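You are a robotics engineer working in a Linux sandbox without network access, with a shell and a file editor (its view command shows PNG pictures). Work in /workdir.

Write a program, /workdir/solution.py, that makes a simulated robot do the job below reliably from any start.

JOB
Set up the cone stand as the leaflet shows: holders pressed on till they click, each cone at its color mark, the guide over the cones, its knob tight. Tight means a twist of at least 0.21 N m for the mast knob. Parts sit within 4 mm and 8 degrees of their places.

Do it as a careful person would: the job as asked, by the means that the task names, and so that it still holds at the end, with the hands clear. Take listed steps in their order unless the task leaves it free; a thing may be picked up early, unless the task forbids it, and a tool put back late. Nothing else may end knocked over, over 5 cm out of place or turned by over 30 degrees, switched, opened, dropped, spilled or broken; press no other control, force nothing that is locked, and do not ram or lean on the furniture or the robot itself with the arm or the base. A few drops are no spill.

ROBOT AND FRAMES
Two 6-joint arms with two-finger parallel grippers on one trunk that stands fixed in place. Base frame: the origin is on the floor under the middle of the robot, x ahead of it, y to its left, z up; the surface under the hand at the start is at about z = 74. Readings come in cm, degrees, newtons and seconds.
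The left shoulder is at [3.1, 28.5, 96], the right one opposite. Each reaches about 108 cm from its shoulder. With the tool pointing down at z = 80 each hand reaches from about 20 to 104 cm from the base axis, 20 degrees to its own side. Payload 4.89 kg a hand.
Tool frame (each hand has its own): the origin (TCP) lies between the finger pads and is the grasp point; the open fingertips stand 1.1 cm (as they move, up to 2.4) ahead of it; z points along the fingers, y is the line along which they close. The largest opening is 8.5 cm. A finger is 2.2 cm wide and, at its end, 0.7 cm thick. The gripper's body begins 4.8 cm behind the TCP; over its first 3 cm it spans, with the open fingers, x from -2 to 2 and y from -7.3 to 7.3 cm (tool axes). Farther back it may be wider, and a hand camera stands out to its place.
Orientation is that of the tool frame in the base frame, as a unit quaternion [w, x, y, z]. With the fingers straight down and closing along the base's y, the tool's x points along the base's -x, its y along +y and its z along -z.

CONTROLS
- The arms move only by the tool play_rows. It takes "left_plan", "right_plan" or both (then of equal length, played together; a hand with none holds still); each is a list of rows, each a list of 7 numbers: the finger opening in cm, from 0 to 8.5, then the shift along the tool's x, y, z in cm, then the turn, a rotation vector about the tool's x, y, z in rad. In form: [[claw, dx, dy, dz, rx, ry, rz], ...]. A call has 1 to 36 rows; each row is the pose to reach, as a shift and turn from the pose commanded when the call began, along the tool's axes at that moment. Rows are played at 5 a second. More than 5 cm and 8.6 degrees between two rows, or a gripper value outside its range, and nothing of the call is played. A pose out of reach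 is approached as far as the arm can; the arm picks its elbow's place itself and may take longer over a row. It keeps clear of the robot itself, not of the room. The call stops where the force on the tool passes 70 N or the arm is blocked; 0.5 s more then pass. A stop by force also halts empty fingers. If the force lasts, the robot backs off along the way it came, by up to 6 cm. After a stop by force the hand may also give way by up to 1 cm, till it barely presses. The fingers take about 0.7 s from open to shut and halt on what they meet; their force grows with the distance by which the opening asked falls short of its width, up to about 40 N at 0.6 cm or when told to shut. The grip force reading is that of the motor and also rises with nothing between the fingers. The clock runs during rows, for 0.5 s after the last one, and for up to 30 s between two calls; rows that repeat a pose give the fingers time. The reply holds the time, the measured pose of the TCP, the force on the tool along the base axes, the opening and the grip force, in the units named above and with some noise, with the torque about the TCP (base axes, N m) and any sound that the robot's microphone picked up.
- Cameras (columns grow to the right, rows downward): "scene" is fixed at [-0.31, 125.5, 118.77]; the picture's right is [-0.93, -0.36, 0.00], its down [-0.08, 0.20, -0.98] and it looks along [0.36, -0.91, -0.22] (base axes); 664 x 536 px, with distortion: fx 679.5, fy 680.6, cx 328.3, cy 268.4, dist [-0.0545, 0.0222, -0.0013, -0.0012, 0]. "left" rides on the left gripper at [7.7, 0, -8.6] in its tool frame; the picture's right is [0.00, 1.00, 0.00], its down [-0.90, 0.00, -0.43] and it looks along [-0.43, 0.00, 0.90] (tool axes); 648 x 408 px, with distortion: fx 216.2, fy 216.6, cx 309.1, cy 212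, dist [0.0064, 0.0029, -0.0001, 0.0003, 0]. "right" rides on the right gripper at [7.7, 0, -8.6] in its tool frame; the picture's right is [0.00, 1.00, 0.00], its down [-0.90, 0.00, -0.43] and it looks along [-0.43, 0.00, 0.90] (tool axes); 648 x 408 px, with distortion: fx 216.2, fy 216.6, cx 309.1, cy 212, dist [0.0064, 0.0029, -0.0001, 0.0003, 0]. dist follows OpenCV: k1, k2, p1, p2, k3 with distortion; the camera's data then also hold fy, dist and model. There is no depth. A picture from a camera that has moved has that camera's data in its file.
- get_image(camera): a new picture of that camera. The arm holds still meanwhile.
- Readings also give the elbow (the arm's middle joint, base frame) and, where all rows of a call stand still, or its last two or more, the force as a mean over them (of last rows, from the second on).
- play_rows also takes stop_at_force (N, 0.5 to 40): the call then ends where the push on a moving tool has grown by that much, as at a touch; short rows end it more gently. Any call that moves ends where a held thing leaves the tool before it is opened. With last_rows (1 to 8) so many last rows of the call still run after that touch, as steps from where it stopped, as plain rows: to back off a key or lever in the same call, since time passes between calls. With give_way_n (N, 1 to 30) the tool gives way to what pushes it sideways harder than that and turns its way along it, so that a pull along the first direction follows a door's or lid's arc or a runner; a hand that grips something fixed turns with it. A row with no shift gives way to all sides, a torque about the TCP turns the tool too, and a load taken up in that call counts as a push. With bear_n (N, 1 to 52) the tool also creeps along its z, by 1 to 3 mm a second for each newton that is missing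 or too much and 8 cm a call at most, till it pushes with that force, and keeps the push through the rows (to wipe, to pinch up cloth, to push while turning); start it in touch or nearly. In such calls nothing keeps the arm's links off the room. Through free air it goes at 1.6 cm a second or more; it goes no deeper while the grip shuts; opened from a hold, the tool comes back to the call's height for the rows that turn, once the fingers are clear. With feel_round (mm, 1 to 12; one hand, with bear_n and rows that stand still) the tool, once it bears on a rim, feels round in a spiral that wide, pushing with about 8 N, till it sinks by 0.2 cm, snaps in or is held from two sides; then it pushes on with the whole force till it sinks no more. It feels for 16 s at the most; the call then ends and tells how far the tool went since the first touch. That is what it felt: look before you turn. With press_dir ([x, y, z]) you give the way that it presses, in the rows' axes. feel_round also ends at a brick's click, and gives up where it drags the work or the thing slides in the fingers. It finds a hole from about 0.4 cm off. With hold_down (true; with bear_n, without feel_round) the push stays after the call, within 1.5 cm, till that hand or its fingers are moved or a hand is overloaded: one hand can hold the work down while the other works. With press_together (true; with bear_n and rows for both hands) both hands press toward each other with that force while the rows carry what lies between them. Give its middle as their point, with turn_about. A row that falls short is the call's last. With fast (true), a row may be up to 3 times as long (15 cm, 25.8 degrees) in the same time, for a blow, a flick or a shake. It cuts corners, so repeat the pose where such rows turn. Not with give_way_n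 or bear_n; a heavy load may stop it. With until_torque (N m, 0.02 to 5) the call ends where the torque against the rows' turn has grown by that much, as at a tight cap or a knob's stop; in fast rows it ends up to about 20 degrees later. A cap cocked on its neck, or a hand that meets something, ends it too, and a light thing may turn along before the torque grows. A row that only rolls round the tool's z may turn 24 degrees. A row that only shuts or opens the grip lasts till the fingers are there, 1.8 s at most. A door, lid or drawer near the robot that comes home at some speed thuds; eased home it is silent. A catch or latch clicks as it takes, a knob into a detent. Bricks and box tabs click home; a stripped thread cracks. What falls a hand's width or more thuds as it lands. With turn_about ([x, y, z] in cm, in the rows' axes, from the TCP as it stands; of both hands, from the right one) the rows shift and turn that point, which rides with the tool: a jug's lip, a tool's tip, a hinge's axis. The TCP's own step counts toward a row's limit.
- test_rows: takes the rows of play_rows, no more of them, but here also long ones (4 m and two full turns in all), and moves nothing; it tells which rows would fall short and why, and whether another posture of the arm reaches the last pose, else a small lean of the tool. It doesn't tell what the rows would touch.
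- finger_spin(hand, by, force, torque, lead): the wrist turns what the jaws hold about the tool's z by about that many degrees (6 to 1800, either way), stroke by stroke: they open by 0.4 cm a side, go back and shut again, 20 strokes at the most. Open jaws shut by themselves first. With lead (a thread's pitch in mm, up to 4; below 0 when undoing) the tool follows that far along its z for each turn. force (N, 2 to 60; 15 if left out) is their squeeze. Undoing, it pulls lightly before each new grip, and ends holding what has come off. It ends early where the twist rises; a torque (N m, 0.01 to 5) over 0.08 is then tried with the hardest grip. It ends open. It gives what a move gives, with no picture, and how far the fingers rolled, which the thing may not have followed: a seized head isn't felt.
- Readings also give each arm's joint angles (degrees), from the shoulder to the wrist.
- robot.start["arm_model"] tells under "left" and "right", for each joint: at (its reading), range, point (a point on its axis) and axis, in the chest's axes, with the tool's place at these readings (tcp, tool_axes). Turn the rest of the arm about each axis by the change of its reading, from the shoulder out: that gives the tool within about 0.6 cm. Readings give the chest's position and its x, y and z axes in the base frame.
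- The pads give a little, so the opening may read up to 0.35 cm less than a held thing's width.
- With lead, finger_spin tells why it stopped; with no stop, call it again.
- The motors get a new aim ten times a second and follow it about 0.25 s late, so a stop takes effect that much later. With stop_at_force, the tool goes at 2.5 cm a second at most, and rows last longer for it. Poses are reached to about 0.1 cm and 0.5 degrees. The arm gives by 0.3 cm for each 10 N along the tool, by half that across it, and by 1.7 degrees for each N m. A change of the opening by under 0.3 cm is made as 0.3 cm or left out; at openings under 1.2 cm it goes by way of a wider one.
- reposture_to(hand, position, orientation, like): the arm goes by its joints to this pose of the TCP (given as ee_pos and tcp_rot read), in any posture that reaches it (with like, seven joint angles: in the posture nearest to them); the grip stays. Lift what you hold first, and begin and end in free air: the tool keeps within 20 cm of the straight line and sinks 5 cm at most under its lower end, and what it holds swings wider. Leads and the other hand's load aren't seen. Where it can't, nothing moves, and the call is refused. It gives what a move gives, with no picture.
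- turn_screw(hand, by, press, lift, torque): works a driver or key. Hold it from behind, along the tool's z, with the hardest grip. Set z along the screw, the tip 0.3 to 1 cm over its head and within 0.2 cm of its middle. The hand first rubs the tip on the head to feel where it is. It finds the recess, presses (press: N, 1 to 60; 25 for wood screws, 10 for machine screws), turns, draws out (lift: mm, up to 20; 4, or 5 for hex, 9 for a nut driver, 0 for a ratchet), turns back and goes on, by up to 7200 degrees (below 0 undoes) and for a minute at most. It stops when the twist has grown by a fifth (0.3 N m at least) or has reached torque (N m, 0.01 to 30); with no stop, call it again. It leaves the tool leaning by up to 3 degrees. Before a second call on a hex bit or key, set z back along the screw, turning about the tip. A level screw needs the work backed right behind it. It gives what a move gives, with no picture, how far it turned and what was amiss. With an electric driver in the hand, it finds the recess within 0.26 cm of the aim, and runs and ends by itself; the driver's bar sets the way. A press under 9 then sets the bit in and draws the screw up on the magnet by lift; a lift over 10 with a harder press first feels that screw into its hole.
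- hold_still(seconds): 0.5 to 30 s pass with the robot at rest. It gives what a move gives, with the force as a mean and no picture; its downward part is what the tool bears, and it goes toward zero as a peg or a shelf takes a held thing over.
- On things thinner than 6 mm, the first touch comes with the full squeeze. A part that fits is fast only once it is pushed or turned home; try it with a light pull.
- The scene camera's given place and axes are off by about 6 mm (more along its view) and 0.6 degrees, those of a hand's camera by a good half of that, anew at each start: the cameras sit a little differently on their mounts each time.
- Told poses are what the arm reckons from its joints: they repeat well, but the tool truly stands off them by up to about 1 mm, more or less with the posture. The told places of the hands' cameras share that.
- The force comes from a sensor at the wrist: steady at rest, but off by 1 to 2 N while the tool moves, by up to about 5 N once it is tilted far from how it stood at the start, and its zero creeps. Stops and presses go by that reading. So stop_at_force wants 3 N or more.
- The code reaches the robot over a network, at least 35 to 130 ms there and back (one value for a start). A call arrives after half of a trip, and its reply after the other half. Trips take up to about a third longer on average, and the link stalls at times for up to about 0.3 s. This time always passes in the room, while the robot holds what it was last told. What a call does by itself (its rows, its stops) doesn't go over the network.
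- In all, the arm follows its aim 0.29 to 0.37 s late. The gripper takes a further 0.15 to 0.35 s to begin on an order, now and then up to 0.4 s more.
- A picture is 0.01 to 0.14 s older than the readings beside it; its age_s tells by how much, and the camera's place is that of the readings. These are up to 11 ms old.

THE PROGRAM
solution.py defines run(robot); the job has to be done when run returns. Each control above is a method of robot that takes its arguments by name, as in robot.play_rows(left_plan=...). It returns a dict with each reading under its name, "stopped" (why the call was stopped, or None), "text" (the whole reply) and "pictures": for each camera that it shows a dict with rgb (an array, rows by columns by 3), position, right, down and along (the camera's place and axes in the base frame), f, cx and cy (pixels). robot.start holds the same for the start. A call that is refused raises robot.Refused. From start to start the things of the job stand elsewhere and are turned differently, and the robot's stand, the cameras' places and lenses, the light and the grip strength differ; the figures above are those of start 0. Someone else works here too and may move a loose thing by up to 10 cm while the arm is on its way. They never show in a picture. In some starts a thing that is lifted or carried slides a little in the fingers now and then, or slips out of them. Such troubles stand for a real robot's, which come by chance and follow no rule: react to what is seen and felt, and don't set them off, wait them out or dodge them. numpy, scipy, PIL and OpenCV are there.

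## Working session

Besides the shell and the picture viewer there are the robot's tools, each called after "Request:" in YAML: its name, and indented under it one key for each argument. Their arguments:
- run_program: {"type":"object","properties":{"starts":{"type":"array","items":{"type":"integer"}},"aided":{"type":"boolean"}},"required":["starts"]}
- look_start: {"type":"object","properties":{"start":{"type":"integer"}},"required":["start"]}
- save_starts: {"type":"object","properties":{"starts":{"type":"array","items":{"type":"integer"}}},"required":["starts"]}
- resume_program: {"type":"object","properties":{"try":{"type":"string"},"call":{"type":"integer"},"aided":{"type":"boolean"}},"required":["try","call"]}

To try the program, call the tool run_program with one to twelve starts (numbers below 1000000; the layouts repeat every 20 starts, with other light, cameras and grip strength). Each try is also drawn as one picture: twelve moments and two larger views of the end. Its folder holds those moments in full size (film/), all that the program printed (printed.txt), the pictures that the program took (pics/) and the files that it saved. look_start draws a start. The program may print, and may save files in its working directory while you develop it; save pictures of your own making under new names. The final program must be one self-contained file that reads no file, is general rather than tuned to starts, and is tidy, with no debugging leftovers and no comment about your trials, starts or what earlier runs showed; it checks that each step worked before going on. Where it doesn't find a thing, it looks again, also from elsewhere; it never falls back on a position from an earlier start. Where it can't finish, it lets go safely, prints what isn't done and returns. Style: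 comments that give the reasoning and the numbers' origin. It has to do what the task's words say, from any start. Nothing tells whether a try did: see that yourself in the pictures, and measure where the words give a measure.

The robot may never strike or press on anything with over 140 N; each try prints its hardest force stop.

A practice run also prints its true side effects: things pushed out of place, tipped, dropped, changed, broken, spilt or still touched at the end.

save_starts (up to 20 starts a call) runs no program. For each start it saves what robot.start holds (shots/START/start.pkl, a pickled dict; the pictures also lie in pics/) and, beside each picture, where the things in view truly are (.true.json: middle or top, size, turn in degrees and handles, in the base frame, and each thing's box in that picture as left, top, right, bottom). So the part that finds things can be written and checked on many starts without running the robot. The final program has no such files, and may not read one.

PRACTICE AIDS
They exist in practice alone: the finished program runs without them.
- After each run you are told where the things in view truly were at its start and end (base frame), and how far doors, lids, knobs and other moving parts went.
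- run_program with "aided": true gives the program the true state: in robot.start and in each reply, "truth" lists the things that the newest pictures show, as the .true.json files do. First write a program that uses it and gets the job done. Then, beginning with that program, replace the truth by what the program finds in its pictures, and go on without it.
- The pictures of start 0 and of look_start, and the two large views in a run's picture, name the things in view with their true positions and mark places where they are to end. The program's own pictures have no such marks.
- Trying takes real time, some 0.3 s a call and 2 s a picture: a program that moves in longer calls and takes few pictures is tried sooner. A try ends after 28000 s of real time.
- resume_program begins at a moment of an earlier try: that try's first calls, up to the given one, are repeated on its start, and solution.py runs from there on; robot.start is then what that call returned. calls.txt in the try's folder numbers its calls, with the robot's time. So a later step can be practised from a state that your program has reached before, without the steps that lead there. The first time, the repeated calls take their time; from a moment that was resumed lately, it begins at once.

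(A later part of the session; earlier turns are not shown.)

```bash
cd /workdir/dev && cat p4_hand.py
```

```text
# ---------------------------------------------------------------- the hands

DOWN = np.diag([-1.0, 1.0, -1.0])   # fingers straight down, the camera on the robot's side


class Trouble(Exception):
    """A step didn't work out; the text says what was seen or felt."""


class Impasse(Exception):
    """Trouble that another try wouldn't mend."""


def tool_axes(yaw=0.0, lean=0.0):
    """Fingers down, their tips leaning away from the camera by lean, all turned about the vertical by yaw."""
    return turn(Z, yaw) @ turn(Y, -lean) @ DOWN


def heading(tool):
    return Pose(R=tool.R @ DOWN).yaw


def roll_and_rest(a, b):
    """The turn from tool pose a to b: about the vertical (by way of heading 0, not through the wrist's stop), and the rest."""
    roll = heading(b) - heading(a)
    return roll, rotvec(a.R.T @ turn(Z, -roll) @ b.R)


def between(a, b, t):
    roll, rest = roll_and_rest(a, b)
    return Pose(a.p + t * (b.p - a.p), turn(Z, t * roll) @ a.R @ Rotation.from_rotvec(t * rest).as_matrix())


def line(a, b, step):
    """Tool poses from a (left out) to b, within the 8.6 degrees that a row may turn."""
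    roll, rest = roll_and_rest(a, b)
    n = int(np.ceil(max(np.linalg.norm(b.p - a.p) / step, (abs(roll) + np.degrees(np.linalg.norm(rest))) / 8, 1)))
    return [between(a, b, k / n) for k in range(1, n + 1)]


def hand_balls(opening):
    """Balls (x, y, z, radius in the tool frame) that enclose the fingers, the body, the camera and the wrist."""
    tip, w = fingertip(opening), opening / 2
    balls = [(0, 0, -8, 4.2), (0, 0, -12, 4.5), (0, 0, -17, 5.0), (0, 0, -24.2, 6.5),
             (8.2, 0, -9.7, 3.2), (4.5, 0, -12, 2.5), (-4.5, 0, -12, 2.0)]
    for s in (1, -1):
        balls += [(x, s * (w + y), tip, 0.05) for x in (-1.1, 0, 1.1) for y in (0, 0.7)]
        balls += [(x, s * (w + 0.4), tip - z, 0.7) for x in (-0.6, 0.6) for z in (0.9, 1.8)]
        balls += [(0, s * (w + 0.7), tip - 3, 1.4), (0, s * (w + 1.3), tip - 5, 2.0), (0, s * (w + 1.0), -6, 2.3)]
    return np.array(balls, float)


FOREARM_RADII = (6, 7.5, 6, 6, 6)   # of the balls about Hand.forearm


class Hand:
    """One arm with its gripper and camera. Poses are in a frame that both hands agree on."""

    def __init__(self, robot, side):
        self.robot, self.side = robot, side
        self.outward = 1 if side == "left" else -1
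        self.shoulder = np.add(robot.start["chest position"], robot.start["arm_model"][side]["point"][0])
        self.mount = Pose()          # the error of the camera's mount
        self.bias = np.zeros(3)      # what this arm reads more than the common frame
        self.opening = 8.5           # as asked; width is as measured
        self.gripped = 0.0           # the width at the last grip
        self.clicked = False         # whether a click was heard since this was last cleared
        self.read(robot.start)
        self.picture = robot.start["pictures"][side]              # the latest
        self.eye = self.pose.inv() @ camera_pose(self.picture)    # the camera in the tool frame

    def read(self, reply):
        w, x, y, z = reply[self.side + "_tcp_rot"]
        self.pose = Pose(reply[self.side + "_ee_pos"] - self.bias, Rotation.from_quat([x, y, z, w]).as_matrix())
        self.width = reply[self.side + "_width"]
        self.force, self.torque = np.array(reply[self.side + "_force"]), np.array(reply[self.side + "_ft_torque"])
        self.stopped = reply["stopped"]
        self.clicked |= "snap" in reply["text"] or "click" in reply["text"]

    def wrist(self, tool):
        """The middle of the joint that ends the forearm, and the share of the arm's length that it takes.

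        From arm_model: the last two axes meet 24.2 behind the TCP, 13.4 inward of the arm's plane and
        10 from that joint; upper arm and forearm are 81.7 together.
        """
        w = tool.p - 24.2 * tool.up - self.shoulder
        bearing = np.arctan2(w[1], w[0]) + self.outward * np.arcsin(min(13.4 / flat(w), 1))
        across = np.array([-np.sin(bearing), np.cos(bearing), 0])
        link = unit(np.cross(across, tool.up))
        joint = w + 10 * link - (w @ across) * across
        rolled_too_far = max(angle(link, tool.R[:, 0]), abs(heading(tool) - np.degrees(bearing))) > 160   # stops: 175
        return self.shoulder + joint, np.inf if rolled_too_far else np.linalg.norm(joint) / 81.7

    def forearm(self, tool):
        """Points from the wrist up the forearm (39.2 long), with the elbow raised on the upper arm (42.5)."""
        joint = self.wrist(tool)[0]
        span = joint - self.shoulder
        length = min(np.linalg.norm(span), 81.6)
        bend = np.degrees(np.arccos((length ** 2 + 39.2 ** 2 - 42.5 ** 2) / (2 * length * 39.2)))
        return [(tool.p - 24.2 * tool.up + joint) / 2, *(joint - np.outer((0, 9, 17, 25), turn(np.cross(Z, span), bend) @ unit(span)))]

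    def reaches(self, *tools, stretch=0.975):
        """By default the elbow must stay bent by 25 degrees; straighter, the arm no longer moves finely."""
        return all(self.wrist(tool)[1] < stretch for tool in tools)

    def play(self, tools, **options):
        """Goes through the tool poses, till the end or a stop."""
        per_call = 36 if abs(heading(tools[-1]) - heading(self.pose)) < 150 else 18   # rotation vectors end at 180
        for first in range(0, len(tools), per_call):
            steps = [self.pose.inv() @ tool for tool in tools[first:first + per_call]]
            rows = [[float(v) for v in (self.opening, *step.p, *rotvec(step.R))] for step in steps]
            try:
                self.read(self.robot.play_rows(**{self.side + "_plan": rows}, **options))
            except self.robot.Refused as refusal:
                raise Trouble(f"a move was refused ({refusal})") from refusal
            if self.stopped:
                return

    def move(self, goal, step=3.5):
        """A straight move through what should be free air."""
        self.play(line(self.pose, goal, step) + [goal])
        if self.stopped or np.linalg.norm(self.pose.p - goal.p) > 1:
            raise Trouble(self.stopped.split(";")[0] if self.stopped else f"the {self.side} hand fell short")

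    def feel(self, shift, force):
        """Moves by shift or till the push has grown by force."""
        self.play(line(self.pose, self.pose.shifted(shift), 0.4), stop_at_force=force)

    def press(self, force, tools):
        """Bears down with that force while it goes through the tool poses."""
        self.play(tools, bear_n=force, press_dir=[float(v) for v in -Z @ self.pose.R])

    def relax(self, free):
        """Gives way till the force is that of free air, so that the hand doesn't spring when it lets go."""
        for _ in range(5):
            load = self.force - free
            if np.linalg.norm(load) < 2.5:
                return
            along = load @ self.pose.up * self.pose.up   # the arm gives 0.03 cm/N along the tool, half of that across
            self.play(line(self.pose, self.pose.shifted(0.02 * (load + along)), 1))

    def jaws(self, opening):
        self.opening = opening
        self.play([self.pose] * 2)

    def holds(self):
        return self.opening == 0 and abs(self.width - self.gripped) < 0.7

    def wait(self, seconds):
        self.read(self.robot.hold_still(seconds=seconds))

    def view_from(self, tool):
        return View(self.picture, tool @ self.eye, self.mount, (gripper_shape(self.width), tool))

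    def look(self):
        """The camera's axes are told more finely than the tool's, the tool's place more truly than the camera's."""
        self.picture = self.robot.get_image(camera=self.side)["pictures"][self.side]
        self.pose = Pose(self.pose.p, camera_pose(self.picture).R @ self.eye.R.T)
        return self.view_from(self.pose)
```

```bash
cd /workdir/dev && cat p5_scene.py
```

```text
# ---------------------------------------------------------------- what is where

@dataclass(eq=False)
class Kind:
    name: str
    shape: Shape
    top: float             # its height
    period: int = 0        # the turn after which it looks and fits the same; 0 for round parts
    rest: float = 0.0      # how far over the board it is laid out
    blocks: Shape = None   # the wooden blocks that it is laid out in or on
    lying: tuple = (90,)   # its tilts when it lies on its side and, if it takes two grips to right it, on its back
    spines: tuple = ()     # long straight edges, by their ends
    # Where only a hole tells top from foot: its height, its least darkness, and a radius in it and one outside it.
    # The logarithm of the brightness falls by 0.7 to 2 in the mast's hole, by under 0.45 on its shut end;
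    # for the knob these are over 0.4 and under 0.1.
    bore: tuple = ()
    tips: float = 0.0      # how far over its foot the fingertips go
    width: float = 0.0     # its width between the fingers there
    spare: tuple = ()      # (pose, width) of other places to grip it, once it has fallen
    clear: float = 0.0     # how far over its seat it is free of what it goes on
    mouth: float = 0.0     # how far over its seat it stops if it misses
    push: float = 0.0      # N that bring it home

    @cached_property
    def turns(self):
        return [Pose(R=turn(Z, a)) for a in range(0, 360, self.period or 15)]

    @cached_property
    def holds(self):
        """(cost, tool in the part's frame, width) for each way in which the open hand fits round it."""
        # The pads meet the part's axis 1.1 behind their tips, whose lowest corner stays at self.tips.
        places = [(0, Pose(Z * (self.tips + 1.1 * np.abs(tool_axes(0, lean)[2]).sum())), self.width, lean) for lean in range(-100, 101, 10)]
        for at, width in self.spare:   # a round part that is gripped by its faces is the same from every side
            step = 15 if at.tilt < 45 else 30 if self.period else 360
            places += [(1 + flat(at.p) / 5, at, width, lean) for lean in range(-180, 180, step)]
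        holds = []
        for cost, at, width, lean in places:
            for yaw in (0, 180) if self.period == 360 or at.tilt > 45 else (0,):   # else one of its like turns does that
                tool, balls = at @ Pose(R=tool_axes(yaw, lean)) @ Pose(Z * (1.1 - fingertip(width))), hand_balls(width + 2)
                if not cost or (self.shape.gap(tool @ balls[:, :3]) > balls[:, 3]).all():
                    holds.append((cost, tool, width))
        return holds

    def lowered(self, R, height=0.0):
        """The pose with these axes in which its middle is over the origin and its lowest point that high."""
        return Pose(-R[:, 2] * (1, 1, 0) * self.top / 2 + Z * (height - (self.shape.hull @ R[2]).min()), R)

    def resting(self, tilt, bearing, height=0.0):
        """The same with its top tilted towards the bearing."""
        return self.lowered(turn(Z, bearing) @ turn(Y, tilt), height)


BASE = Kind("base", base_shape(), PIN_TOP, 360)
# A holder slides down its pin with up to 14 N and clicks at about 25 N; the other fits are loose.
HOLDER = Kind("holder", holder_shape(), HOLDER_TOP, lying=(105,), tips=1.3, width=3.2, spare=[(Pose(0.4 * Z), 4.8), (Pose(2.25 * Z, turn(X, 90)), HOLDER_TOP)],
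              clear=6.0, mouth=6.0, push=28)
CONE = Kind("cone", cone_shape(), CONE_TOP, lying=(95,), tips=7.7, width=4.25, spare=[(Pose(5.5 * Z), 4.95)],
            clear=5.6, mouth=5.5, push=8)
UPRIGHT_BLOCK = block_shape(0, 2.4, square(3.4))
GUIDE_BLOCKS = block_shape(-GUIDE_REST, 0, rectangle(-1.6, 1.6, -2, 2), rectangle(-7.6, -5.2, 7.1, 8.1), rectangle(-7.6, -5.2, -8.1, -7.1))
MAST = Kind("mast", mast_shape(), MAST_TOP, 90, 0, UPRIGHT_BLOCK, spines=[[(0.89, 0.89, z) for z in (0, MAST_TOP)]], bore=(MAST_TOP, 0.5, 0.25, 0.75), tips=10.7, width=1.8,
            spare=[(Pose(z * Z), 1.8) for z in (2, 4.5, 7, 9.5)], clear=3.0, mouth=3.0, push=20)
ROD = Kind("rod", rod_shape(), ROD_TOP, 90, 0, UPRIGHT_BLOCK, lying=(86.5,), spines=[[(0.59, 0.59, z) for z in (0, ROD_SHOULDER)]], tips=12.45, width=1.2,
           spare=[(Pose(z * Z), 1.2) for z in (2, 4.5, 7, 9.5)], clear=3.0, mouth=3.0, push=20)
GUIDE = Kind("guide", guide_shape(), HUB_TOP, 360, GUIDE_REST, GUIDE_BLOCKS, lying=(-90, -170),
             spines=[[(x - SOCKET_X, y, z) for y in (-12.8, 12.8)] for x in (-0.8, 0.8) for z in (0, BAR_TOP)], tips=0.3, width=2.8,
             spare=[(Pose(1.1 * Z), 2.8)] + [(Pose((-SOCKET_X, y, 0.6), R), width) for y in (-11, -7, -3, 3, 7, 11)
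                                             for R, width in ((turn(Z, 90), 1.6), (turn(X, 90), BAR_TOP))],
             clear=3.4, mouth=2.1, push=8)
KNOB = Kind("knob", knob_shape(), KNOB_TOP, bore=(0, 0.25, 0.08, 0.65), tips=0.35, width=2.95,
            spare=[(Pose(0.8 * Z), 2.95), (Pose(0.9 * Z, turn(X, 90)), KNOB_TOP)], clear=1.2, mouth=1.2)
KIT = {BASE: 1, GUIDE: 1, CONE: 4, MAST: 1, ROD: 1, HOLDER: 4, KNOB: 1}   # large before small: they hide things
BOARD, LEAFLET = board_shape(), leaflet_shape()
WAITING_HAND = block_shape(-32, 2, rectangle(-7, 12, -8, 8))
# Agreement: right fits mostly reach 0.6 to 0.9, wrong ones stay under 0.55 and bare board under 0.3.
SURE, GOOD, FAIR, FAINT = 0.7, 0.6, 0.45, 0.33
ROUGHLY = (1, 1, 0.5, 10, 10, 10)   # cm and degrees by which a guess at a fallen part may be off


class Part:
    """A part of the kit. It rides with its carrier: the hand that holds it, or the part that it is set on."""

    def __init__(self, kind):
        self.kind, self.carrier, self.local = kind, None, Pose()
        self.lost = True     # it has to be looked for
        self.colour = None
        self.trust = 0.0     # the evidence so far that its top is where its pose says
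        self.home = None     # where it was last picked up
        self.seat = None     # while it is, or may be, on the stand: its place on its carrier, without the play

    @property
    def pose(self):
        return self.carrier.pose @ self.local if self.carrier else self.local

    @property
    def middle(self):
        return self.pose @ (0, 0, self.kind.top / 2)

    @property
    def mounted(self):
        return isinstance(self.carrier, Part)

    @property
    def squared(self):
        """The pose to grip it by: a fallen square bar that lies on an edge is rolled onto a face by the pads."""
        pose = self.pose
        roll = wrap(np.degrees(np.arctan2(pose.R[2, 1], pose.R[2, 0])), 90)
        return pose @ Pose(R=turn(Z, roll)) if self.kind.period == 90 and 45 < pose.tilt < 135 else pose

    def put(self, pose, carrier=None):
        self.carrier, self.local, self.lost = carrier, carrier.pose.inv() @ pose if carrier else pose, False

    def lose(self):
        self.put(self.pose)
        self.lost = True

    def stack(self):
        """Itself and the parts that it rests on."""
        return [self] + (self.carrier.stack() if self.mounted else [])


def find_board(views):
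    """The board's pose from its green mat, or None: first by the green area, then by the mat's edges."""
    grid = np.stack(np.meshgrid(np.arange(15.0, 110), np.arange(-85.0, 86), [74 + BOARD_THICK], indexing="ij"), -1)[:, :, 0]
    votes = np.zeros(grid.shape[:2], np.float32)
    for view in views:
        green, light = (view.rgb[..., 1] + 3) / (view.rgb[..., 0] + 3), view.rgb.sum(2)
        green /= np.median(green[light >= np.percentile(light, 80)])   # the pale table tells the colour cast
        seen = view.shows(grid.reshape(-1, 3)).reshape(votes.shape)
        votes += seen * np.where(view.sample(view.project(grid), green) > 1.25, 1, -0.5)
    share = cv2.blur(votes, tuple(int(2 * half) - 1 for half in BOARD_HALF[::-1]), borderType=cv2.BORDER_CONSTANT)
    middle = grid[np.unravel_index(share.argmax(), share.shape)]
    ways = [Pose(R=turn(Z, a)) for a in np.arange(-12, 12.1, 1.5)]
    pose = fit(BOARD, Belief(next(search(BOARD, ways, middle, (2, 2), views)), (1, 1, 0.05, 0.05, 0.05, 1)), views)
    return pose if share.max() > 0.2 and agreement(BOARD, pose, views) > 0.2 else None


def resting_ways(kind, doubt):
    """Poses in which a part may rest: as laid out (doubt 0), or in ever rarer ways (1 and 2)."""
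    if kind.period == 360:   # flat things: askew, or slid off their blocks
        return [[kind.resting(0, a, kind.rest) for a in (-3, 0, 3)],
                [kind.resting(0, a, z) for a in range(-45, 46, 3) for z in {0, kind.rest}], []][doubt]
    if kind.period:          # off their feet, these are found by their long edges
        return [Pose(R=turn(Z, a)) for a in range(0, kind.period, 30)]
    step = 9 if kind.top > 10 else 15   # so that its ends are never more than half a cm off
    side = kind.lying[0]
    tilts = [[0], [side, 180], [*np.arange(side - step, 4, -step), *np.arange(side + step, 176, step)]][doubt]
    return [kind.resting(tilt, a) for tilt in tilts for a in (range(0, 360, step) if tilt % 180 else [0])]


def colour_at(points, views, screens, unseen=None):
    """The colour at the points less its grey, which glare adds to; of the more vivid half, which leaves out print and shade."""
    seen = np.vstack([view.sample(view.project(points)[None])[0][view.shows(points, screens)] for view in views])
    seen -= seen.mean(1, keepdims=True)
    return np.median(seen[np.argsort(np.sum(seen ** 2, 1))[len(seen) // 2:]], 0) if len(seen) else unseen


def best(scored):
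    return max(scored, key=lambda item: item[0], default=(0, None))


def gap(points, things):
    """How far each point lies outside all the (shape, pose) things."""
    return np.min([shape.gap(pose.inv() @ points) for shape, pose in things] + [np.full(len(points), 99)], 0)


class Scene:
    """The board, the parts and what must not be touched."""

    def __init__(self, board):
        self.board = board
        self.parts = [Part(kind) for kind, count in KIT.items() for _ in range(count)]
        self.blocks = {}   # (shape, pose) by kind
        self.mirages = []  # (kind, place) where a closer look didn't bear out what had been seen
        # The table ends 2 to 4 cm in front of the board, and a wall stands 70 to 74 to the right of its middle.
        table, wall = block_shape(-5, -BOARD_THICK, rectangle(-21, 70, -69, 100)), block_shape(-5, 90, rectangle(-80, 70, -80, -69))
        basket = block_shape(0, 13, rectangle(18, 60, 26, 80))   # the corner of the table with the basket of cloth
        # Till the leaflet is found, all the room in which it may lean back behind the board counts as taken.
        leaflet = block_shape(0, 30, rectangle(0, 30, -32, 32)), board @ Pose((17, 0, -BOARD_THICK), turn(Y, 27))
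        self.room = [(shape, board) for shape in (BOARD, table, wall, basket)] + [leaflet]

    def berth(self, outward):
        """Where the hand of that side waits: by the board's near corner, with its forearm clear of the wall."""
        return Pose((42, max(45 * outward, self.board.p[1] - 46), 108), DOWN)

    def all(self, kind):
        return [part for part in self.parts if part.kind is kind]

    def one(self, kind):
        return self.all(kind)[0]

    def loose(self, kind):
        return [part for part in self.all(kind) if not part.carrier]

    def known(self, but=None):
        """The parts whose places are known, but for one and what rides on it."""
        return [part for part in self.parts if not any(under.lost or under is but for under in part.stack())]

    def screens(self, but=None):
        """(shape, pose) of all on the board that may hide or hinder something."""
        return [(part.kind.shape, part.pose) for part in self.known(but)] + list(self.blocks.values())

    def ceiling(self, always=False):
        """The TCP's height that clears the tallest loose part, and on the stand what is lost (or always), wherever they are."""
        tops = [part.pose.p[2] + part.kind.top for part in self.parts if part.seat and (always or part not in self.known())]
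        return max(tops + [self.board.p[2] + ROD_TOP]) + 4.5

    def clearance(self, hand, tools, opening, part=None, grip=None):
        """The least gaps to the room and to all but part, of the hand at these poses, with part at grip if given."""
        balls = hand_balls(opening)
        if grip:
            balls = np.vstack([balls, np.pad(grip @ part.kind.shape.hull, ((0, 0), (0, 1)))])
        points = np.vstack([np.vstack([tool @ balls[:, :3], hand.forearm(tool)]) for tool in tools])
        radii = np.tile(np.append(balls[:, 3], FOREARM_RADII), len(tools))
        room = self.room + [(WAITING_HAND, self.berth(-hand.outward))]
        return tuple((gap(points, things) - radii).min() for things in (room, self.screens(part)))

    def solids(self, kind, but=None):
        """All that a part of that kind can rest on; the mast and the rod go into their blocks."""
        own = self.blocks.get(kind) if kind in (MAST, ROD) else None
        return [thing for thing in self.room + self.screens(but) if thing is not own]

    def ground(self, points, kind, but=None):
        """The height of what lies under the points, looking down from below the mounted guide."""
        starts, rays = np.c_[points[:, :2], np.full(len(points), self.board.p[2] + 20)], np.tile(-30 * Z, (len(points), 1))
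        shares = [shape.entry(pose.inv() @ starts, rays @ pose.R) for shape, pose in self.solids(kind, but)]
        return starts[:, 2] - 30 * np.min(shares, 0) + 0.015

    def settler(self, kind, middle, half, propped):
        """A function that lowers a part onto what lies round the middle; for use with search."""
        cell, corner = 0.25, middle[:2] - half - 12
        cells = np.moveaxis(np.mgrid[:2 * (half[0] + 12) / cell, :2 * (half[1] + 12) / cell], 0, -1)
        heights = self.ground(corner + cell * cells.reshape(-1, 2), kind).reshape(cells.shape[:2])
        heights = minimum_filter(heights, 3)   # so that a part which lies against another isn't lifted onto it

        def index(xy):
            return np.round(xy[..., :2] / cell).astype(int) @ (heights.shape[1], 1)

        def settle(way, places):
            centre, axis = way @ (0, 0, kind.top / 2), np.cross(Z, way.up)
            rocked = [(way @ kind.shape.hull - centre) @ turn(axis, a).T + centre for a in ((0, -8, 8) if propped else (0,))]
            lower = (points[points[:, 2] < centre[2] + 1] for points in rocked)
            z = [(heights.take(index(places - (*corner, 0))[..., None] + index(points), mode="clip") - points[:, 2]).max(-1)
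                 for points in lower]
            return np.where(z[0] <= np.min(z, 0), z[0], np.nan)   # it is propped only where rocking won't lower it
        return settle

    def could_rest(self, kind, pose, but=None, slack=0.5):
        """Whether a part would touch something there, and share room with nothing."""
        others = self.solids(kind, but)
        touches = gap(pose @ kind.shape.hull, others).min() < 0.6 + kind.rest
        points = pose @ np.vstack([kind.shape.hull, np.outer((0.25, 0.5, 0.75), Z * kind.top)])
        hollow = HOLDER.shape if kind is CONE else None   # a cone may have dropped over a holder
        return touches and gap(points, [thing for thing in others if thing[0] is not hollow]).min() > -slack

    def find_leaflet(self, views):
        """Knowing its true place frees the strip of table behind the board, where a fallen part may lie."""
        ways = [Pose((0, 0, -BOARD_THICK), turn(Z, a) @ turn(Y, 27)) for a in range(-16, 17, 2)]
        guesses = search(LEAFLET, ways, self.board @ (24, 0, 0), (5, 14), views)
        guesses = (pose for pose in guesses if (self.board.inv() @ pose.p)[0] > BOARD_HALF[0] + 2)   # not the board's rim
        poses = [fit(LEAFLET, Belief(pose, (1, 1, 0.05, 0.05, 1, 2)), views) for pose in itertools.islice(guesses, 3)]
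        score, pose = best([(agreement(LEAFLET, pose, views), pose) for pose in poses])
        print("   leaflet", round(score, 2), pose and (self.board.inv() @ pose.p, round(pose.yaw)))  # DEV
        if score > GOOD:
            self.room[-1] = LEAFLET, pose

    def with_riders(self, part):
        """The part's kind, with all that rides on it joined to the shape."""
        stack = [other for other in self.parts if part in other.stack()]
        if len(stack) == 1:
            return part.kind
        shape = Shape()
        for other in stack:
            shape.join(other.kind.shape, part.pose.inv() @ other.pose)
        return replace(part.kind, shape=shape)

    def shows(self, part, views):
        """Whether the pictures would show enough of the part, if it is where it was."""
        screens = [(other.kind.shape, other.pose) for other in self.known() if other is not part]
        return sum(view.shows(view.edges(part.kind.shape, part.pose)[:, :3], screens).sum() for view in views) >= ENOUGH

    def refine(self, kind, guess, views, but=None):
        """(agreement, pose) of a loose part. One view tells only its place on the board; several tell a tilt too."""
        play = 0.5 if kind in (MAST, ROD) else 0.05   # these two stand loosely in their blocks
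        screens, guesses, fits = self.screens(but), [guess], []
        if len(views) > 1:
            pose = fit(kind.shape, Belief(guess, ROUGHLY, pivot=Z * kind.top / 2), views, screens)
            fits.append((agreement(kind.shape, pose, views, screens) - 0.06, pose))   # level, unless clearly not
            heights = self.ground(pose @ kind.shape.hull[kind.shape.hull[:, 2] < 0.01], kind, but)
            height = heights[np.abs(heights - pose.p[2]).argmin()]
            guesses = [Pose((*pose.p[:2], height), turn(Z, pose.yaw))] if pose.tilt < 40 and abs(height - pose.p[2]) < 2 else []
        for guess in guesses:
            pose = fit(kind.shape, Belief(guess, (1, 1, 0.02, play, play, 4)), views, screens)
            fits.append((agreement(kind.shape, pose, views, screens), pose))
        return best(fits)

    def verify(self, kind, guesses, views, count, but=None):
        """(agreement, pose) of those of the first few guesses that look like a part of that kind and could rest so."""
        slack = 1.8 if kind is GUIDE else 0.5   # a guess at its roll may be 15 degrees off, and its hub stands out by 7
        guesses = (pose for pose in guesses if self.could_rest(kind, pose, but, slack))
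        found = [self.refine(kind, guess, views, but) for guess in itertools.islice(guesses, count)]
        return [(score - 0.2 * sum(kind is seen and flat(pose.p - place) < 1.5 for seen, place in self.mirages), pose)
                for score, pose in found if score > FAINT and self.could_rest(kind, pose, but)]

    def guesses(self, kind, doubt, middle, half, views):
        """Poses within half of the middle in which a part may have come to rest, likeliest first."""
        def unexplained(points):
            near = (np.abs(points - middle)[:, :2] < np.add(half, 8)).all(1) & (points[:, 2] < self.ceiling())
            return near & (gap(points, self.room + self.screens()) > 0.35)

        if kind.spines and doubt and len(views) > 1:
            edges = itertools.islice(straight_edges(views, unexplained), *((0, 12) if doubt == 1 else (12, 40)))
            return search_along(kind.shape, kind.spines, edges, views, self.screens())
        ways = [Pose(R=self.board.R) @ way for way in resting_ways(kind, doubt)]
        settle = self.settler(kind, middle, half, doubt == 2) if kind.period < 360 else None
        return search(kind.shape, ways, np.append(middle[:2], self.board.p[2]), half, views, self.screens(), settle) if ways else ()

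    def take_stock(self, kinds, regions, doubts=3, enough=SURE):
        """Looks for the lost parts of these kinds; a region is (middle, half, views). Tells whether all were found.

        A fit is accepted at once if it is sure, or agrees enough in the usual way of resting; else only
        after the rarer ways have given no better one. The base has faint edges, and nothing looks like it.
        """
        found = {kind: [] for kind in kinds}
        for doubt, kind in itertools.product(range(doubts + 1), kinds):
            lost = [part for part in self.all(kind) if part.lost]
            for region in regions if lost and doubt < doubts else ():
                whole, views = self.with_riders(lost[0]), region[2]
                poses = self.verify(whole, self.guesses(whole, doubt, *region), views, 2 * len(lost) + 3 + 4 * doubt)
                found[kind] += [(score, pose, views) for score, pose in poses]
            for score, pose, views in sorted(found[kind], key=lambda item: -item[0]):
                least = FAIR if doubt == doubts else 0.5 if kind is BASE else SURE if doubt else enough
                if lost and score > least and self.could_rest(kind, pose):
                    print("   stock", kind.name, doubt, round(score, 2), pose.p, round(pose.yaw), round(pose.tilt), np.round([item[0] for item in found[kind]], 2), views[-1].no)  # DEV
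                    self.place(lost.pop(), pose, views)
        return not any(part.lost for part in self.parts if part.kind in kinds)

    def place(self, part, pose, views):
        part.put(pose)
        part.seat, part.trust = None, 0.15 if pose.tilt < 5 and not part.home else 0.01   # the parts are laid out the right way up
        self.check_ends(part, views)
        if part.kind is CONE:
            flank = [turn(Z, a) @ (3.05 - 0.095 * z, 0, z) for a in range(0, 360, 20) for z in (4, 6, 8)]
            part.colour = colour_at(pose @ flank, views, self.screens(), part.colour)
        elif part.kind.blocks and part.kind not in self.blocks:
            self.blocks[part.kind] = part.kind.blocks, pose

    def track(self, part, views):
        """Measures a loose part at or near its last place; returns the agreement."""
        kind = self.with_riders(part)
        score, pose = self.refine(kind, part.pose, views, part)
        if score < GOOD:
            guesses = search(kind.shape, [Pose(R=part.pose.R)], part.pose.p, (1.5, 1.5), views, self.screens(part))
            score, pose = best([(score, pose)] + [(other - 0.05, at) for other, at in self.verify(kind, guesses, views, 2, part)])
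        print("   track", part.kind.name, round(score, 2), pose.p, round(pose.yaw, 1), round(pose.tilt, 1), views[-1].no)  # DEV
        if score > FAINT:
            part.put(pose)
            if not self.check_ends(part, views):
                part.put(self.refine(kind, part.pose, views, part)[1])
        return score

    def check_ends(self, part, views):
        """Turns the part's pose over once the pictures speak for that; tells whether it was the right way up."""
        kind, screens = part.kind, self.screens(part)
        other = part.pose @ Pose(Z * kind.top, turn(Y, 180))
        if kind is GUIDE:   # its bar looks the same on its back, and with the hub on the other side
            bar = Pose((-SOCKET_X, 0, BAR_TOP / 2))
            guesses = [part.pose] + [part.pose @ bar @ Pose(R=turn(axis, 180)) @ bar.inv() for axis in (X, Y, Z)]
            poses = [fit(kind.shape, Belief(pose, ROUGHLY), views, screens, (12, 9, *REACHES)) for pose in guesses]
            scores = [agreement(kind.shape, pose, views, screens) for pose in poses]
            part.trust += scores[0] - max(scores[1:])
            other = poses[1 + np.argmax(scores[1:])]
            print("   twins", np.round(scores, 2))  # DEV
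            print("   ends guide", round(part.trust, 2), views[-1].no)  # DEV
        for view, z in itertools.product(views, (0, kind.top)) if kind.bore else ():
            height, least, *radii = kind.bore
            points = part.pose @ [turn(Z, a) @ (radius, 0, z) for radius in radii for a in range(0, 360, 90)]
            normal, ray = part.pose.up * (1 if z else -1), view.camera.p - points.mean(0)
            if unit(ray) @ normal > 0.35 and view.shows(points + 0.1 * normal, screens).all():
                within, outside = np.log(view.sample(view.project(points)[None])[0].mean(1) + 5).reshape(2, -1)
                hole = np.clip(np.median(outside - within) - least, -0.25, 0.25)   # in logarithms of the brightness
                part.trust += (hole if z == height else -hole) * (20 * ray @ normal / (ray @ ray)) ** 2
                print("   ends", z == height, round(np.median(outside - within), 2), round(part.trust, 2), view.no)  # DEV
        right = part.trust > -0.01
        if not right:
            part.put(other)
            part.trust = -part.trust
        return right

    def miss(self, part):
        """Notes that a loose part isn't where it seemed to be."""
        self.mirages.append((part.kind, part.pose.p))
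        part.lose()
```

```bash
cd /workdir/dev && sed -n 1,380p p6_job.py
```

```text
# ---------------------------------------------------------------- moving the hands and the parts

HOVER = 0.4 * Z   # a part may be let go this far over the board, if the fingertips touch first


def slant(tool):
    """The cost of a hand that doesn't point straight down; near level, or with one finger under the other, it won't do."""
    tilt = 180 - tool.tilt
    return tilt / 50 + (tilt / 70) ** 2 if tilt < 73 and abs(tool.R[2, 1]) < 0.75 else np.inf


class Workplace:
    """Both hands over the board: getting about, looking, picking up and setting down."""

    def __init__(self, robot):
        self.hands = [Hand(robot, "left"), Hand(robot, "right")]
        self.scene = None
        self.marks = None   # the colours of the base's four marks
        self.failed = []    # tool poses at which a grip didn't work out

    def held(self, hand):
        return next((part for part in self.scene.parts if part.carrier is hand), None)

    def nearest_hand(self, point):
        return min(self.hands, key=lambda hand: flat(point - hand.shoulder))

    # ------------------------------------------------------------ getting about

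    def park(self, hand):
        goal = self.scene.berth(hand.outward)
        if np.linalg.norm(hand.pose.p - goal.p) > 2:
            self.travel(hand, goal, alone=False)

    def way_out(self, hand, tool, opening, part=None, grip=None):
        """The pose from which the hand can rise freely: the tool's own, unless the guide or a cone is over it."""
        def gap_along(tools):
            return min(self.scene.clearance(hand, tools, opening, part, grip))

        aside = [3 * Z + turn(Z, a) @ X * distance for distance in (5, 10) for a in range(0, 360, 45)]
        now = gap_along([tool])
        enough = min(2 * now, now, 0.5) - 0.1   # a part that stands in a hole has a gap below zero
        for out in (tool.shifted(shift) for shift in (0 * Z, -5 * tool.up, -10 * tool.up, -16 * tool.up, *aside)):
            above = out.shifted(Z * max(self.scene.board.p[2] + STAND_TOP + 3 - out.p[2], 0))
            if hand.reaches(out, stretch=0.995) and gap_along(line(tool, out, 1.5) + line(out, above, 2)) > enough:
                return out
        return None

    def travel(self, hand, goal, alone=True):
        """Up, over and down, no higher than it takes to clear everything: what slips then hasn't far to fall."""
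        for other in self.hands:
            if alone and other is not hand:
                self.park(other)
        part = self.held(hand)
        load = (hand.width, part, part.local) if part else (max(hand.width, hand.opening),)

        def over(pose, z):   # far out, the arm can't lift as high as near its shoulder
            raised = (pose.shifted(Z * rise) for rise in np.arange(z - pose.p[2], 0, -1.0))
            return next((tool for tool in raised if hand.reaches(tool, stretch=0.994)), pose)

        first = self.way_out(hand, hand.pose, *load) or hand.pose.shifted(-10 * hand.pose.up)
        last = self.way_out(hand, goal, *load)
        if not last:
            raise Trouble(f"no free way down for the {hand.side} hand")
        lowest = min(first.p[2], last.p[2])
        if flat(goal.p - hand.pose.p) > 3 and (not part or self.scene.one(BASE).lost):
            # An empty hand crosses above all, in case something has been moved into its way.
            lowest = self.scene.ceiling(always=True) + (part.kind.top if part else 0)
        bends = (0, 0), (-4, 0), (4, 0), (-8, 0), (8, 0), (-16, 0), (0, -12 * hand.outward)   # the last: off the wall
        for z, bend in itertools.product(lowest + np.arange(0, 40.0), bends):
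            a, b = over(first, z), over(last, z)
            via = between(a, b, 0.5)
            via = via.shifted((*bend, max(z - via.p[2], 0)))
            inward = via.p[0] - self.scene.board.p[0]
            if part and (bend[0] < 0 and inward < -6 or bend[0] > 0 and inward > 12):
                continue   # a part that fell there could roll off the table, or under the leaflet
            stops = [a, via, b] if any(bend) else [a, b]
            tools = [a] + [tool for start, end in zip(stops, stops[1:]) for tool in line(start, end, 1.5)]
            sags = (0, 0.8) if part else (0,)   # a part that slides down a little in the fingers still has to pass
            gaps = (min(self.scene.clearance(hand, [tool.shifted(-sag * Z) for tool in tools], *load)) for sag in sags)
            if hand.reaches(*tools[1:], stretch=0.995) and all(least > 0.9 for least in gaps):
                for stop in (first, *stops, last, goal):
                    if np.linalg.norm(stop.p - hand.pose.p) > 0.3 or stop is b:
                        hand.move(stop, 2.0 if part else 3.5)   # gently with a load
                return
        raise Trouble(f"no free way for the {hand.side} hand")

    def look_from(self, hand, place, yaw=0.0, lean=0.0):
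        """A picture with the TCP at that place, or as near to it as the hand gets freely."""
        place = np.append(place[:2], max(place[2], self.scene.ceiling() - 1))
        ways = np.array([unit((hand.shoulder - place) * (1, 1, 0)), Z, -hand.outward * Y])   # back, up and inward
        for steps in sorted(itertools.product(range(0, 30, 3), range(0, 24, 3), range(0, 24, 4)), key=sum):
            tool = Pose(place + steps @ ways, tool_axes(yaw, lean))
            if hand.reaches(tool) and min(self.scene.clearance(hand, [tool], 8.5)) > 2:
                self.travel(hand, tool)
                return hand.look()
        raise Trouble(f"no place for the {hand.side} hand to look from")

    def look_at(self, points, count):
        """Pictures that together tell most about where the points are: unhidden, from near and from all sides."""
        scene, middle = self.scene, points.mean(0)
        hand, options = self.nearest_hand(middle), []
        shifts = [0 * X] + [turn(Z, a) @ X * distance for distance in (9, 18) for a in range(0, 360, 45)]
        for shift, rise, yaw in itertools.product(shifts, (-1, 9), (0, 80, -80)):
            tool = Pose((*(middle + shift)[:2], scene.ceiling() + rise), tool_axes(yaw))
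            if hand.reaches(tool) and min(scene.clearance(hand, [tool], 8.5)) > 2 and self.way_out(hand, tool, 8.5) is not None:
                view = hand.view_from(tool)
                rays = points - view.camera.p
                weight = view.shows(points, scene.screens() + scene.room) / np.sum(rays ** 2, 1)
                # A picture tells a point's place across its ray, the better the nearer it is.
                options.append((tool, weight[:, None, None] * (np.eye(3) - unit(rays)[:, None] * unit(rays)[..., None])))
        if len(options) < count:
            return [self.look_from(hand, middle + 9 * y * Y) for y in (1, 0, -1)]
        known, tools = 2e-5 * np.eye(3), []
        for _ in range(count):
            tool, told = options.pop(np.argmax([np.cbrt(np.linalg.det(known + told)).sum() for _, told in options]))
            known, tools = known + told, tools + [tool]
        views = []
        for tool in sorted(tools, key=lambda tool: (round(heading(tool)), tool.p[1])):
            self.travel(hand, tool)
            views.append(hand.look())
        return views

    # ------------------------------------------------------------ finding the parts

    def survey(self):
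        """Finds the board, calibrates both hand cameras on it and finds the parts."""
        for x, z in ((58, 110), (45, 115), (68, 115)):
            for hand in self.hands:
                hand.move(Pose((x, 24 * hand.outward, z), DOWN))
            board = find_board([hand.look() for hand in self.hands])
            if board:
                break
        else:
            raise Impasse("the board wasn't found")
        self.scene, regions, views = Scene(board), [], []
        for hand in self.hands:
            views.append(self.calibrate_camera(hand))
            regions.append(self.look_over(hand, 0))
        self.scene.find_leaflet(views + [near for _, _, (near, _, _) in regions])
        if not self.scene.take_stock(KIT, regions, enough=GOOD):
            self.restock()

    def calibrate_camera(self, hand):
        """Finds the error of the camera's mount from the base and the guide, seen under rolls and tilts.

        Returns the first picture, which shows the middle of the board and what is behind it.
        """
        scene = self.scene
        parts = base, _ = scene.one(BASE), scene.one(GUIDE)
        before = None if base.lost else base.pose
        for attempt in range(4):
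            for part in parts:
                part.lose()
            first = self.look_from(hand, scene.board @ (4, 5 * attempt * hand.outward, 28))
            if not scene.take_stock((BASE, GUIDE), [(scene.board.p, (20, 22), [first])], 2 if attempt else 1, GOOD):
                continue
            views = [self.look_from(hand, scene.board @ (x, 0, 19), yaw, lean)
                     for yaw, lean, x in ((0, -20, -1), (80, 0, -3), (0, 25, -6), (-80, 0, -3), (0, 0, -1))]
            things = [(part.kind.shape, Belief(part.pose, (1, 1, 0.3, 0.05, 0.05, 2))) for part in parts]
            mount, poses = calibrate(views, things)
            scores = [agreement(part.kind.shape, pose, [view]) for part, pose in zip(parts, poses) for view in views]
            print("  ", hand.side, mount.p, np.degrees(rotvec(mount.R)), [p.p for p in poses], np.round(scores, 2))  # DEV
            if min(scores) > FAIR:   # else one of the two was moved between the pictures
                break
        else:
            raise Impasse("the base and the guide weren't both found")
        hand.mount = mount
        # The arms disagree by about 1 mm; the second one takes the first one's frame.
        if before and np.linalg.norm(poses[0].p - before.p) < 0.4:
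            hand.bias = poses[0].p - before.p
            hand.pose = hand.pose.shifted(-hand.bias)
        for part, pose in zip(parts, poses):
            part.put(pose.shifted(-hand.bias))
        scene.board.p[2] = base.pose.p[2]
        scene.blocks[GUIDE] = GUIDE.blocks, parts[1].pose
        patch = np.array([(MARK_X + x, y, PLATE_TOP) for x in (-0.3, 0, 0.3) for y in (-1.5, -1.2, -0.9, 0.9, 1.2, 1.5)])
        self.marks = [colour_at(poses[0] @ (patch + y * Y), views, ()) for y in PIN_Y]
        first.camera = first.told.shifted(-hand.bias) @ mount
        return first

    def look_over(self, hand, shift):
        """Three pictures of the hand's half of the board, as a region to search in."""
        board = self.scene.board
        views = [self.look_from(hand, board @ (x + shift, y * hand.outward, z))
                 for x, y, z in ((-3, 17, 25), (3, 29, 33), (-3, 40, 25))]
        return board @ (0, 24 * hand.outward, 0), (22 + abs(shift), 26 + abs(shift)), views

    def look_round(self, place):
        """Pictures of what lies round a place, as a region to search in."""
        points = place + np.array([(x, y, 0) for x in range(-12, 13, 3) for y in range(-12, 13, 3)])
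        points[:, 2] = np.minimum(self.scene.ground(points, KNOB), self.scene.board.p[2] + PLATE_TOP) + 1
        return place, (16, 16), self.look_at(points, 4)

    def restock(self, place=None, kinds=KIT):
        """After a change: checks the loose parts round that place and looks for the lost ones, further and further."""
        scene = self.scene
        for shift in (0, 8, -8) if place is None else (None, 0, 8, -8):
            regions = [self.look_round(place)] if shift is None else [self.look_over(hand, shift) for hand in self.hands]
            for part in scene.known():
                middle, half, views = min(regions, key=lambda region: flat(region[0] - part.middle))
                near = not part.carrier and (np.abs(part.middle - middle)[:2] < half).all()
                if near and scene.shows(part, views) and scene.track(part, views) < FAIR:
                    part.lose()
            if scene.take_stock(kinds, regions):
                return
        raise Impasse("not found: " + ", ".join(part.kind.name for part in scene.parts if part.lost))

    # ------------------------------------------------------------ choosing a grip

    def least_lift(self, hand, part, pose, tool, width):
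        """How much higher than the grip asks the hand has to stay, to keep its fingertips off what lies below."""
        lift = 0.0
        while lift < 1.5:
            raised = tool.shifted(Z * lift)
            lack = 0.12 - min(min(self.scene.clearance(hand, [raised], width + more, part)) for more in (0, 1.2))
            if lack < 0.01:
                tips = pose.inv() @ raised @ [(0, 0, fingertip(width) - 0.5)]   # the pads' last half cm must hold it
                return lift if part.kind.shape.gap(tips)[0] < 0 else 0.0
            lift += max(lack, 0.15)
        return 0.0

    def best_turn(self, hand, part, pose, tool_in_part, width, mounting=False, picking=False):
        """(cost, tool in the part's frame): the part's like turn that suits the hand best at that pose."""
        kind, scene, choice = part.kind, self.scene, (np.inf, None)
        rise, stretch = (kind.clear + 2, 0.975) if mounting else (4, 0.988)
        likes = [pose @ like @ tool_in_part for like in kind.turns]
        for cost, tool in sorted(((slant(tool) + abs(heading(tool)) / 200, tool) for tool in likes), key=lambda item: item[0]):
            if cost >= choice[0]:
                break
            if not hand.reaches(tool, stretch=stretch):
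                continue
            if picking:
                lift = self.least_lift(hand, part, pose, tool, width)
                cost += lift + 1.5 * sum(flat(tool.p - old.p) < 1.5 and tool.R[:, 1] @ old.R[:, 1] > 0.9 for old in self.failed)
                tool = tool.shifted(Z * lift)
            tools = [tool, tool.shifted(Z * rise / 2), tool.shifted(Z * rise), tool.shifted(-4 * tool.up)]
            if mounting and kind is KNOB:   # it has to be turned as well
                tools += [pose @ Pose(R=turn(Z, a)) @ pose.inv() @ tool for a in (-45, 45)]
            if hand.reaches(*tools, stretch=stretch):
                room, things = scene.clearance(hand, tools, width + 1.2, part)
                cost += max(1.2 - things, 0) + np.interp(max(hand.wrist(tool)[1] for tool in tools), (0.8, 0.95, 1), (0, 0.45, 1.6))
                free = cost < choice[0] and room > 0.05 and min(things, scene.clearance(hand, [tool], width, part)[1]) > 0.1
                above = [tools[2], tools[3].shifted(Z * rise)]   # there it needs the room that travel asks for
                free = free and scene.clearance(hand, above, width + 2, part)[0] > 1.2
                if free and all(self.way_out(hand, tool, width + 1.2, part) for tool in tools[2:4]):
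                    choice = cost, pose.inv() @ tool
        return choice

    def plan(self, part, start, goal, mounting=False):
        """(cost, hand, tool in the part's frame, width) of the best grip that is free at both poses of the part."""
        def least(hold):
            return hold[0] + sum(min(slant(pose @ like @ hold[1]) for like in part.kind.turns) for pose in (start, goal))

        # A part that is gripped off its axis would swing in the fingers when it is pushed home.
        holds = [hold for hold in part.kind.holds if hold[0] <= 1 or not mounting]
        choice = (np.inf, None, None, None)
        for bound, (extra, tool, width) in sorted(((least(hold), hold) for hold in holds), key=lambda item: item[0]):
            for hand in self.hands if bound < choice[0] else ():
                cost, grip = self.best_turn(hand, part, start, tool, width, picking=True)
                if cost < choice[0]:
                    cost += extra + 0.25 * (hand is not self.nearest_hand(start.p))
                    cost += self.best_turn(hand, part, goal, grip, width, mounting)[0]
                    choice = min(choice, (cost, hand, grip, width), key=lambda item: item[0])
        return choice

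    def better_rest(self, part, seat, cost):
        """(plan, pose) to set a fallen part down on the way to its seat, or None.

        The mast and the rod are only laid elsewhere, if that is well under the cost of taking them there at once.
        The others are stood up; where no grip allows that, they are first laid where one does. As a last resort
        a part is lifted out as it lies, and left to settle in the open.
        """
        scene, kind = self.scene, part.kind
        others = scene.screens(part)
        spots = scene.board @ [(x, y, 0) for x in range(-6, 7, 3) for y in range(-33, 34, 3)]
        merit = np.minimum(gap(spots + 0.5 * Z, others), 12) - flat(spots - part.middle) / 10 - np.abs(spots[:, 0] - 58) / 10
        chosen = []
        for spot in spots[np.argsort(-merit)]:   # roomy, near and in easy reach
            if len(chosen) < 3 and all(flat(spot - other) > 8 for other in chosen):
                chosen.append(spot)
        stages = [[] if kind in (MAST, ROD) else [kind.resting(0, a) for a in ((0, 80, -80) if kind is GUIDE else (0,))]]
        stages += [[kind.resting(tilt, a) for a in range(0, 360, 45)] for tilt in kind.lying]
        stages += [[kind.lowered(turn(Z, a) @ part.squared.R) for a in range(0, 360, 45)]] if cost == np.inf else []
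        for (stage, ways), spot in itertools.product(enumerate(stages), chosen):
            options = []
            for pose in (way.shifted(spot) for way in ways):
                plan = self.plan(part, part.squared, pose.shifted(HOVER)) if gap(pose @ kind.shape.hull, others).min() > 1 else [np.inf]
                if plan[0] < np.inf and stage > len(kind.lying):
                    options.append((-plan[0], plan, pose))
                elif plan[0] < np.inf:
                    goals = [way.shifted(spot + HOVER) for way in stages[stage - 1]] if stage else []
                    then = min([self.plan(part, pose, goal)[0] + 3 for goal in goals] or [self.plan(part, pose, seat, True)[0]])
                    options += [(-plan[0] - 2 * then, plan, pose)] if then < cost - 1.5 else []
            if options:
                return best(options)[1:]
        return None

    # ------------------------------------------------------------ picking up and setting down

    def confirm(self, part):
        """Looks whether a loose part is still in its place, as someone may have moved it; returns the pictures."""
        if part.pose.tilt > 5:
            views = self.look_at(part.middle + 1.1 * (part.pose @ part.kind.shape.hull - part.middle), 3)
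        else:
            hand = self.nearest_hand(part.middle)
            views = [self.look_from(hand, part.pose @ (0, 0, part.kind.top + 11) + 7 * hand.outward * Y)]
        if self.scene.track(part, views) < (FAINT if len(views) > 1 else FAIR):
            self.scene.miss(part)
            raise Trouble("it isn't where it was")
        return views

    def pick(self, part, views, hand, tool, width):
        """Grips a loose part with the tool at that pose in its frame, looking again on the way."""
        scene, kind = self.scene, part.kind
        planned = part.squared @ tool
        print("   pick", kind.name, hand.side, "heading", round(heading(planned)), "lean", round(angle(tool.up, -Z)), "tool tilt", round(angle(planned.up, -Z)))  # DEV
        room, things = scene.clearance(hand, [planned, planned.shifted(-2 * planned.up)], width + 2, part)
        hand.opening = width + (2.0 if room > 0.05 and things > 0.3 else 1.2)
        self.travel(hand, planned.shifted(-max(kind.top - kind.tips + 1.5, 4) * planned.up))
        for final in (False, True):
            views = [hand.look()] + ([] if final else views)
            scene.track(part, views)
            if scene.shows(part, views[:1]) and agreement(kind.shape, part.pose, views[:1], scene.screens(part)) < FAINT:
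                scene.miss(part)
                raise Trouble("it was gone when the hand got there")
            tool = max((like @ tool for like in kind.turns), key=lambda tool: np.sum((part.squared @ tool).R * planned.R))
            grasp = part.squared @ tool
            if flat(grasp.p - planned.p) > 1.2 or angle(grasp.up, planned.up) > 8:
                raise Trouble("it lies otherwise than it seemed from afar")
            if not final:
                hand.move(grasp.shifted(grasp.up * ((hand.pose.p - grasp.p) @ grasp.up)))
                self.failed.append(grasp)
                hand.feel(grasp.p - hand.pose.p, 8)
                if np.linalg.norm(grasp.p - hand.pose.p) > 0.5:
                    raise Trouble("the fingers met something on their way round it")
        if flat(grasp.p - hand.pose.p) > 0.12:
            hand.move(Pose((*grasp.p[:2], hand.pose.p[2]), grasp.R))
        hand.jaws(0)
        if abs(hand.width - width) > 0.45:
            if hand.width < 0.5:
                scene.miss(part)
            raise Trouble(f"the fingers shut to {hand.width} cm, not to {width}")
        self.failed.pop()
        hand.gripped, part.home = hand.width, part.pose
        hand.look()  # DEV
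        # The pads centre the part and turn it square to themselves.
        pad, square_on = tool @ (0, 0, fingertip(width) - 1.1), hand.pose.inv() @ part.squared
        R = swing(square_on.R @ tool.R[:, 1], Y) @ square_on.R
        part.put(hand.pose @ Pose((square_on @ pad) * (1, 0, 1) - R @ pad, R), hand)

    def check_grip(self, hand, part, view):
        """Measures the held part anew. It can slide along the pads and swing between them.

        One picture tells distance poorly, so a slide is believed only where it agrees clearly better.
        """
        if not hand.holds():
            raise Trouble("it has left the fingers")
        shape, pad = part.kind.shape.off_foot, part.local.inv() @ (0, 0, fingertip(hand.width) - 1.1)
        fast, loose = (Belief(part.pose, sigma, hand.pose.R, pad) for sigma in ((0.02, 0.02, 0.02, 0.4, 0.1, 1), (0.2, 0.02, 0.5, 0.4, 4, 1)))
        poses = [fit(shape, fast, [view], reaches=(3, 2, 1.5)), fit(shape, loose, [view], reaches=(16, 12, 10, 8, *REACHES))]
        poses += [fit(shape, loose, [view], start=part.pose.shifted(-slide * Z)) for slide in (0.5, 1, 1.5)]
        fits = [(agreement(shape, pose, [view]) - 0.1 * (pose is not poses[0]), pose) for pose in poses]
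        seen = hand.pose.inv() @ best(fits)[1]  # DEV
        print("   grip", part.kind.name, np.round([item[0] for item in fits], 2), "pad", seen @ pad - part.local @ pad, "foot", seen.p - part.local.p, "rot", np.degrees(rotvec(seen.R @ part.local.R.T)), "w", hand.width, view.no)  # DEV
        score, pose = best(fits)
        if score < FAINT:
            raise Trouble("it has swung in the fingers")
        part.put(pose, hand)

    def let_go(self, hand, part):
        hand.jaws(hand.width + 1.2)
        hand.move(hand.pose.shifted(-max(part.kind.top - part.kind.tips + 2, 4) * hand.pose.up), 2)

    def set_down(self, hand, part, pose):
        """Lowers the held part to that pose by feel, and lets it go."""
        _, grip = self.best_turn(hand, part, pose.shifted(2 * HOVER), part.local.inv(), hand.width)
        self.travel(hand, (pose @ (grip or part.local.inv())).shifted(3.5 * Z))
        self.check_grip(hand, part, hand.look())
        hand.feel(-Z * ((part.pose @ part.kind.shape.hull)[:, 2].min() - (pose @ part.kind.shape.hull)[:, 2].min() + 2), 4)
        part.put(part.pose)
```

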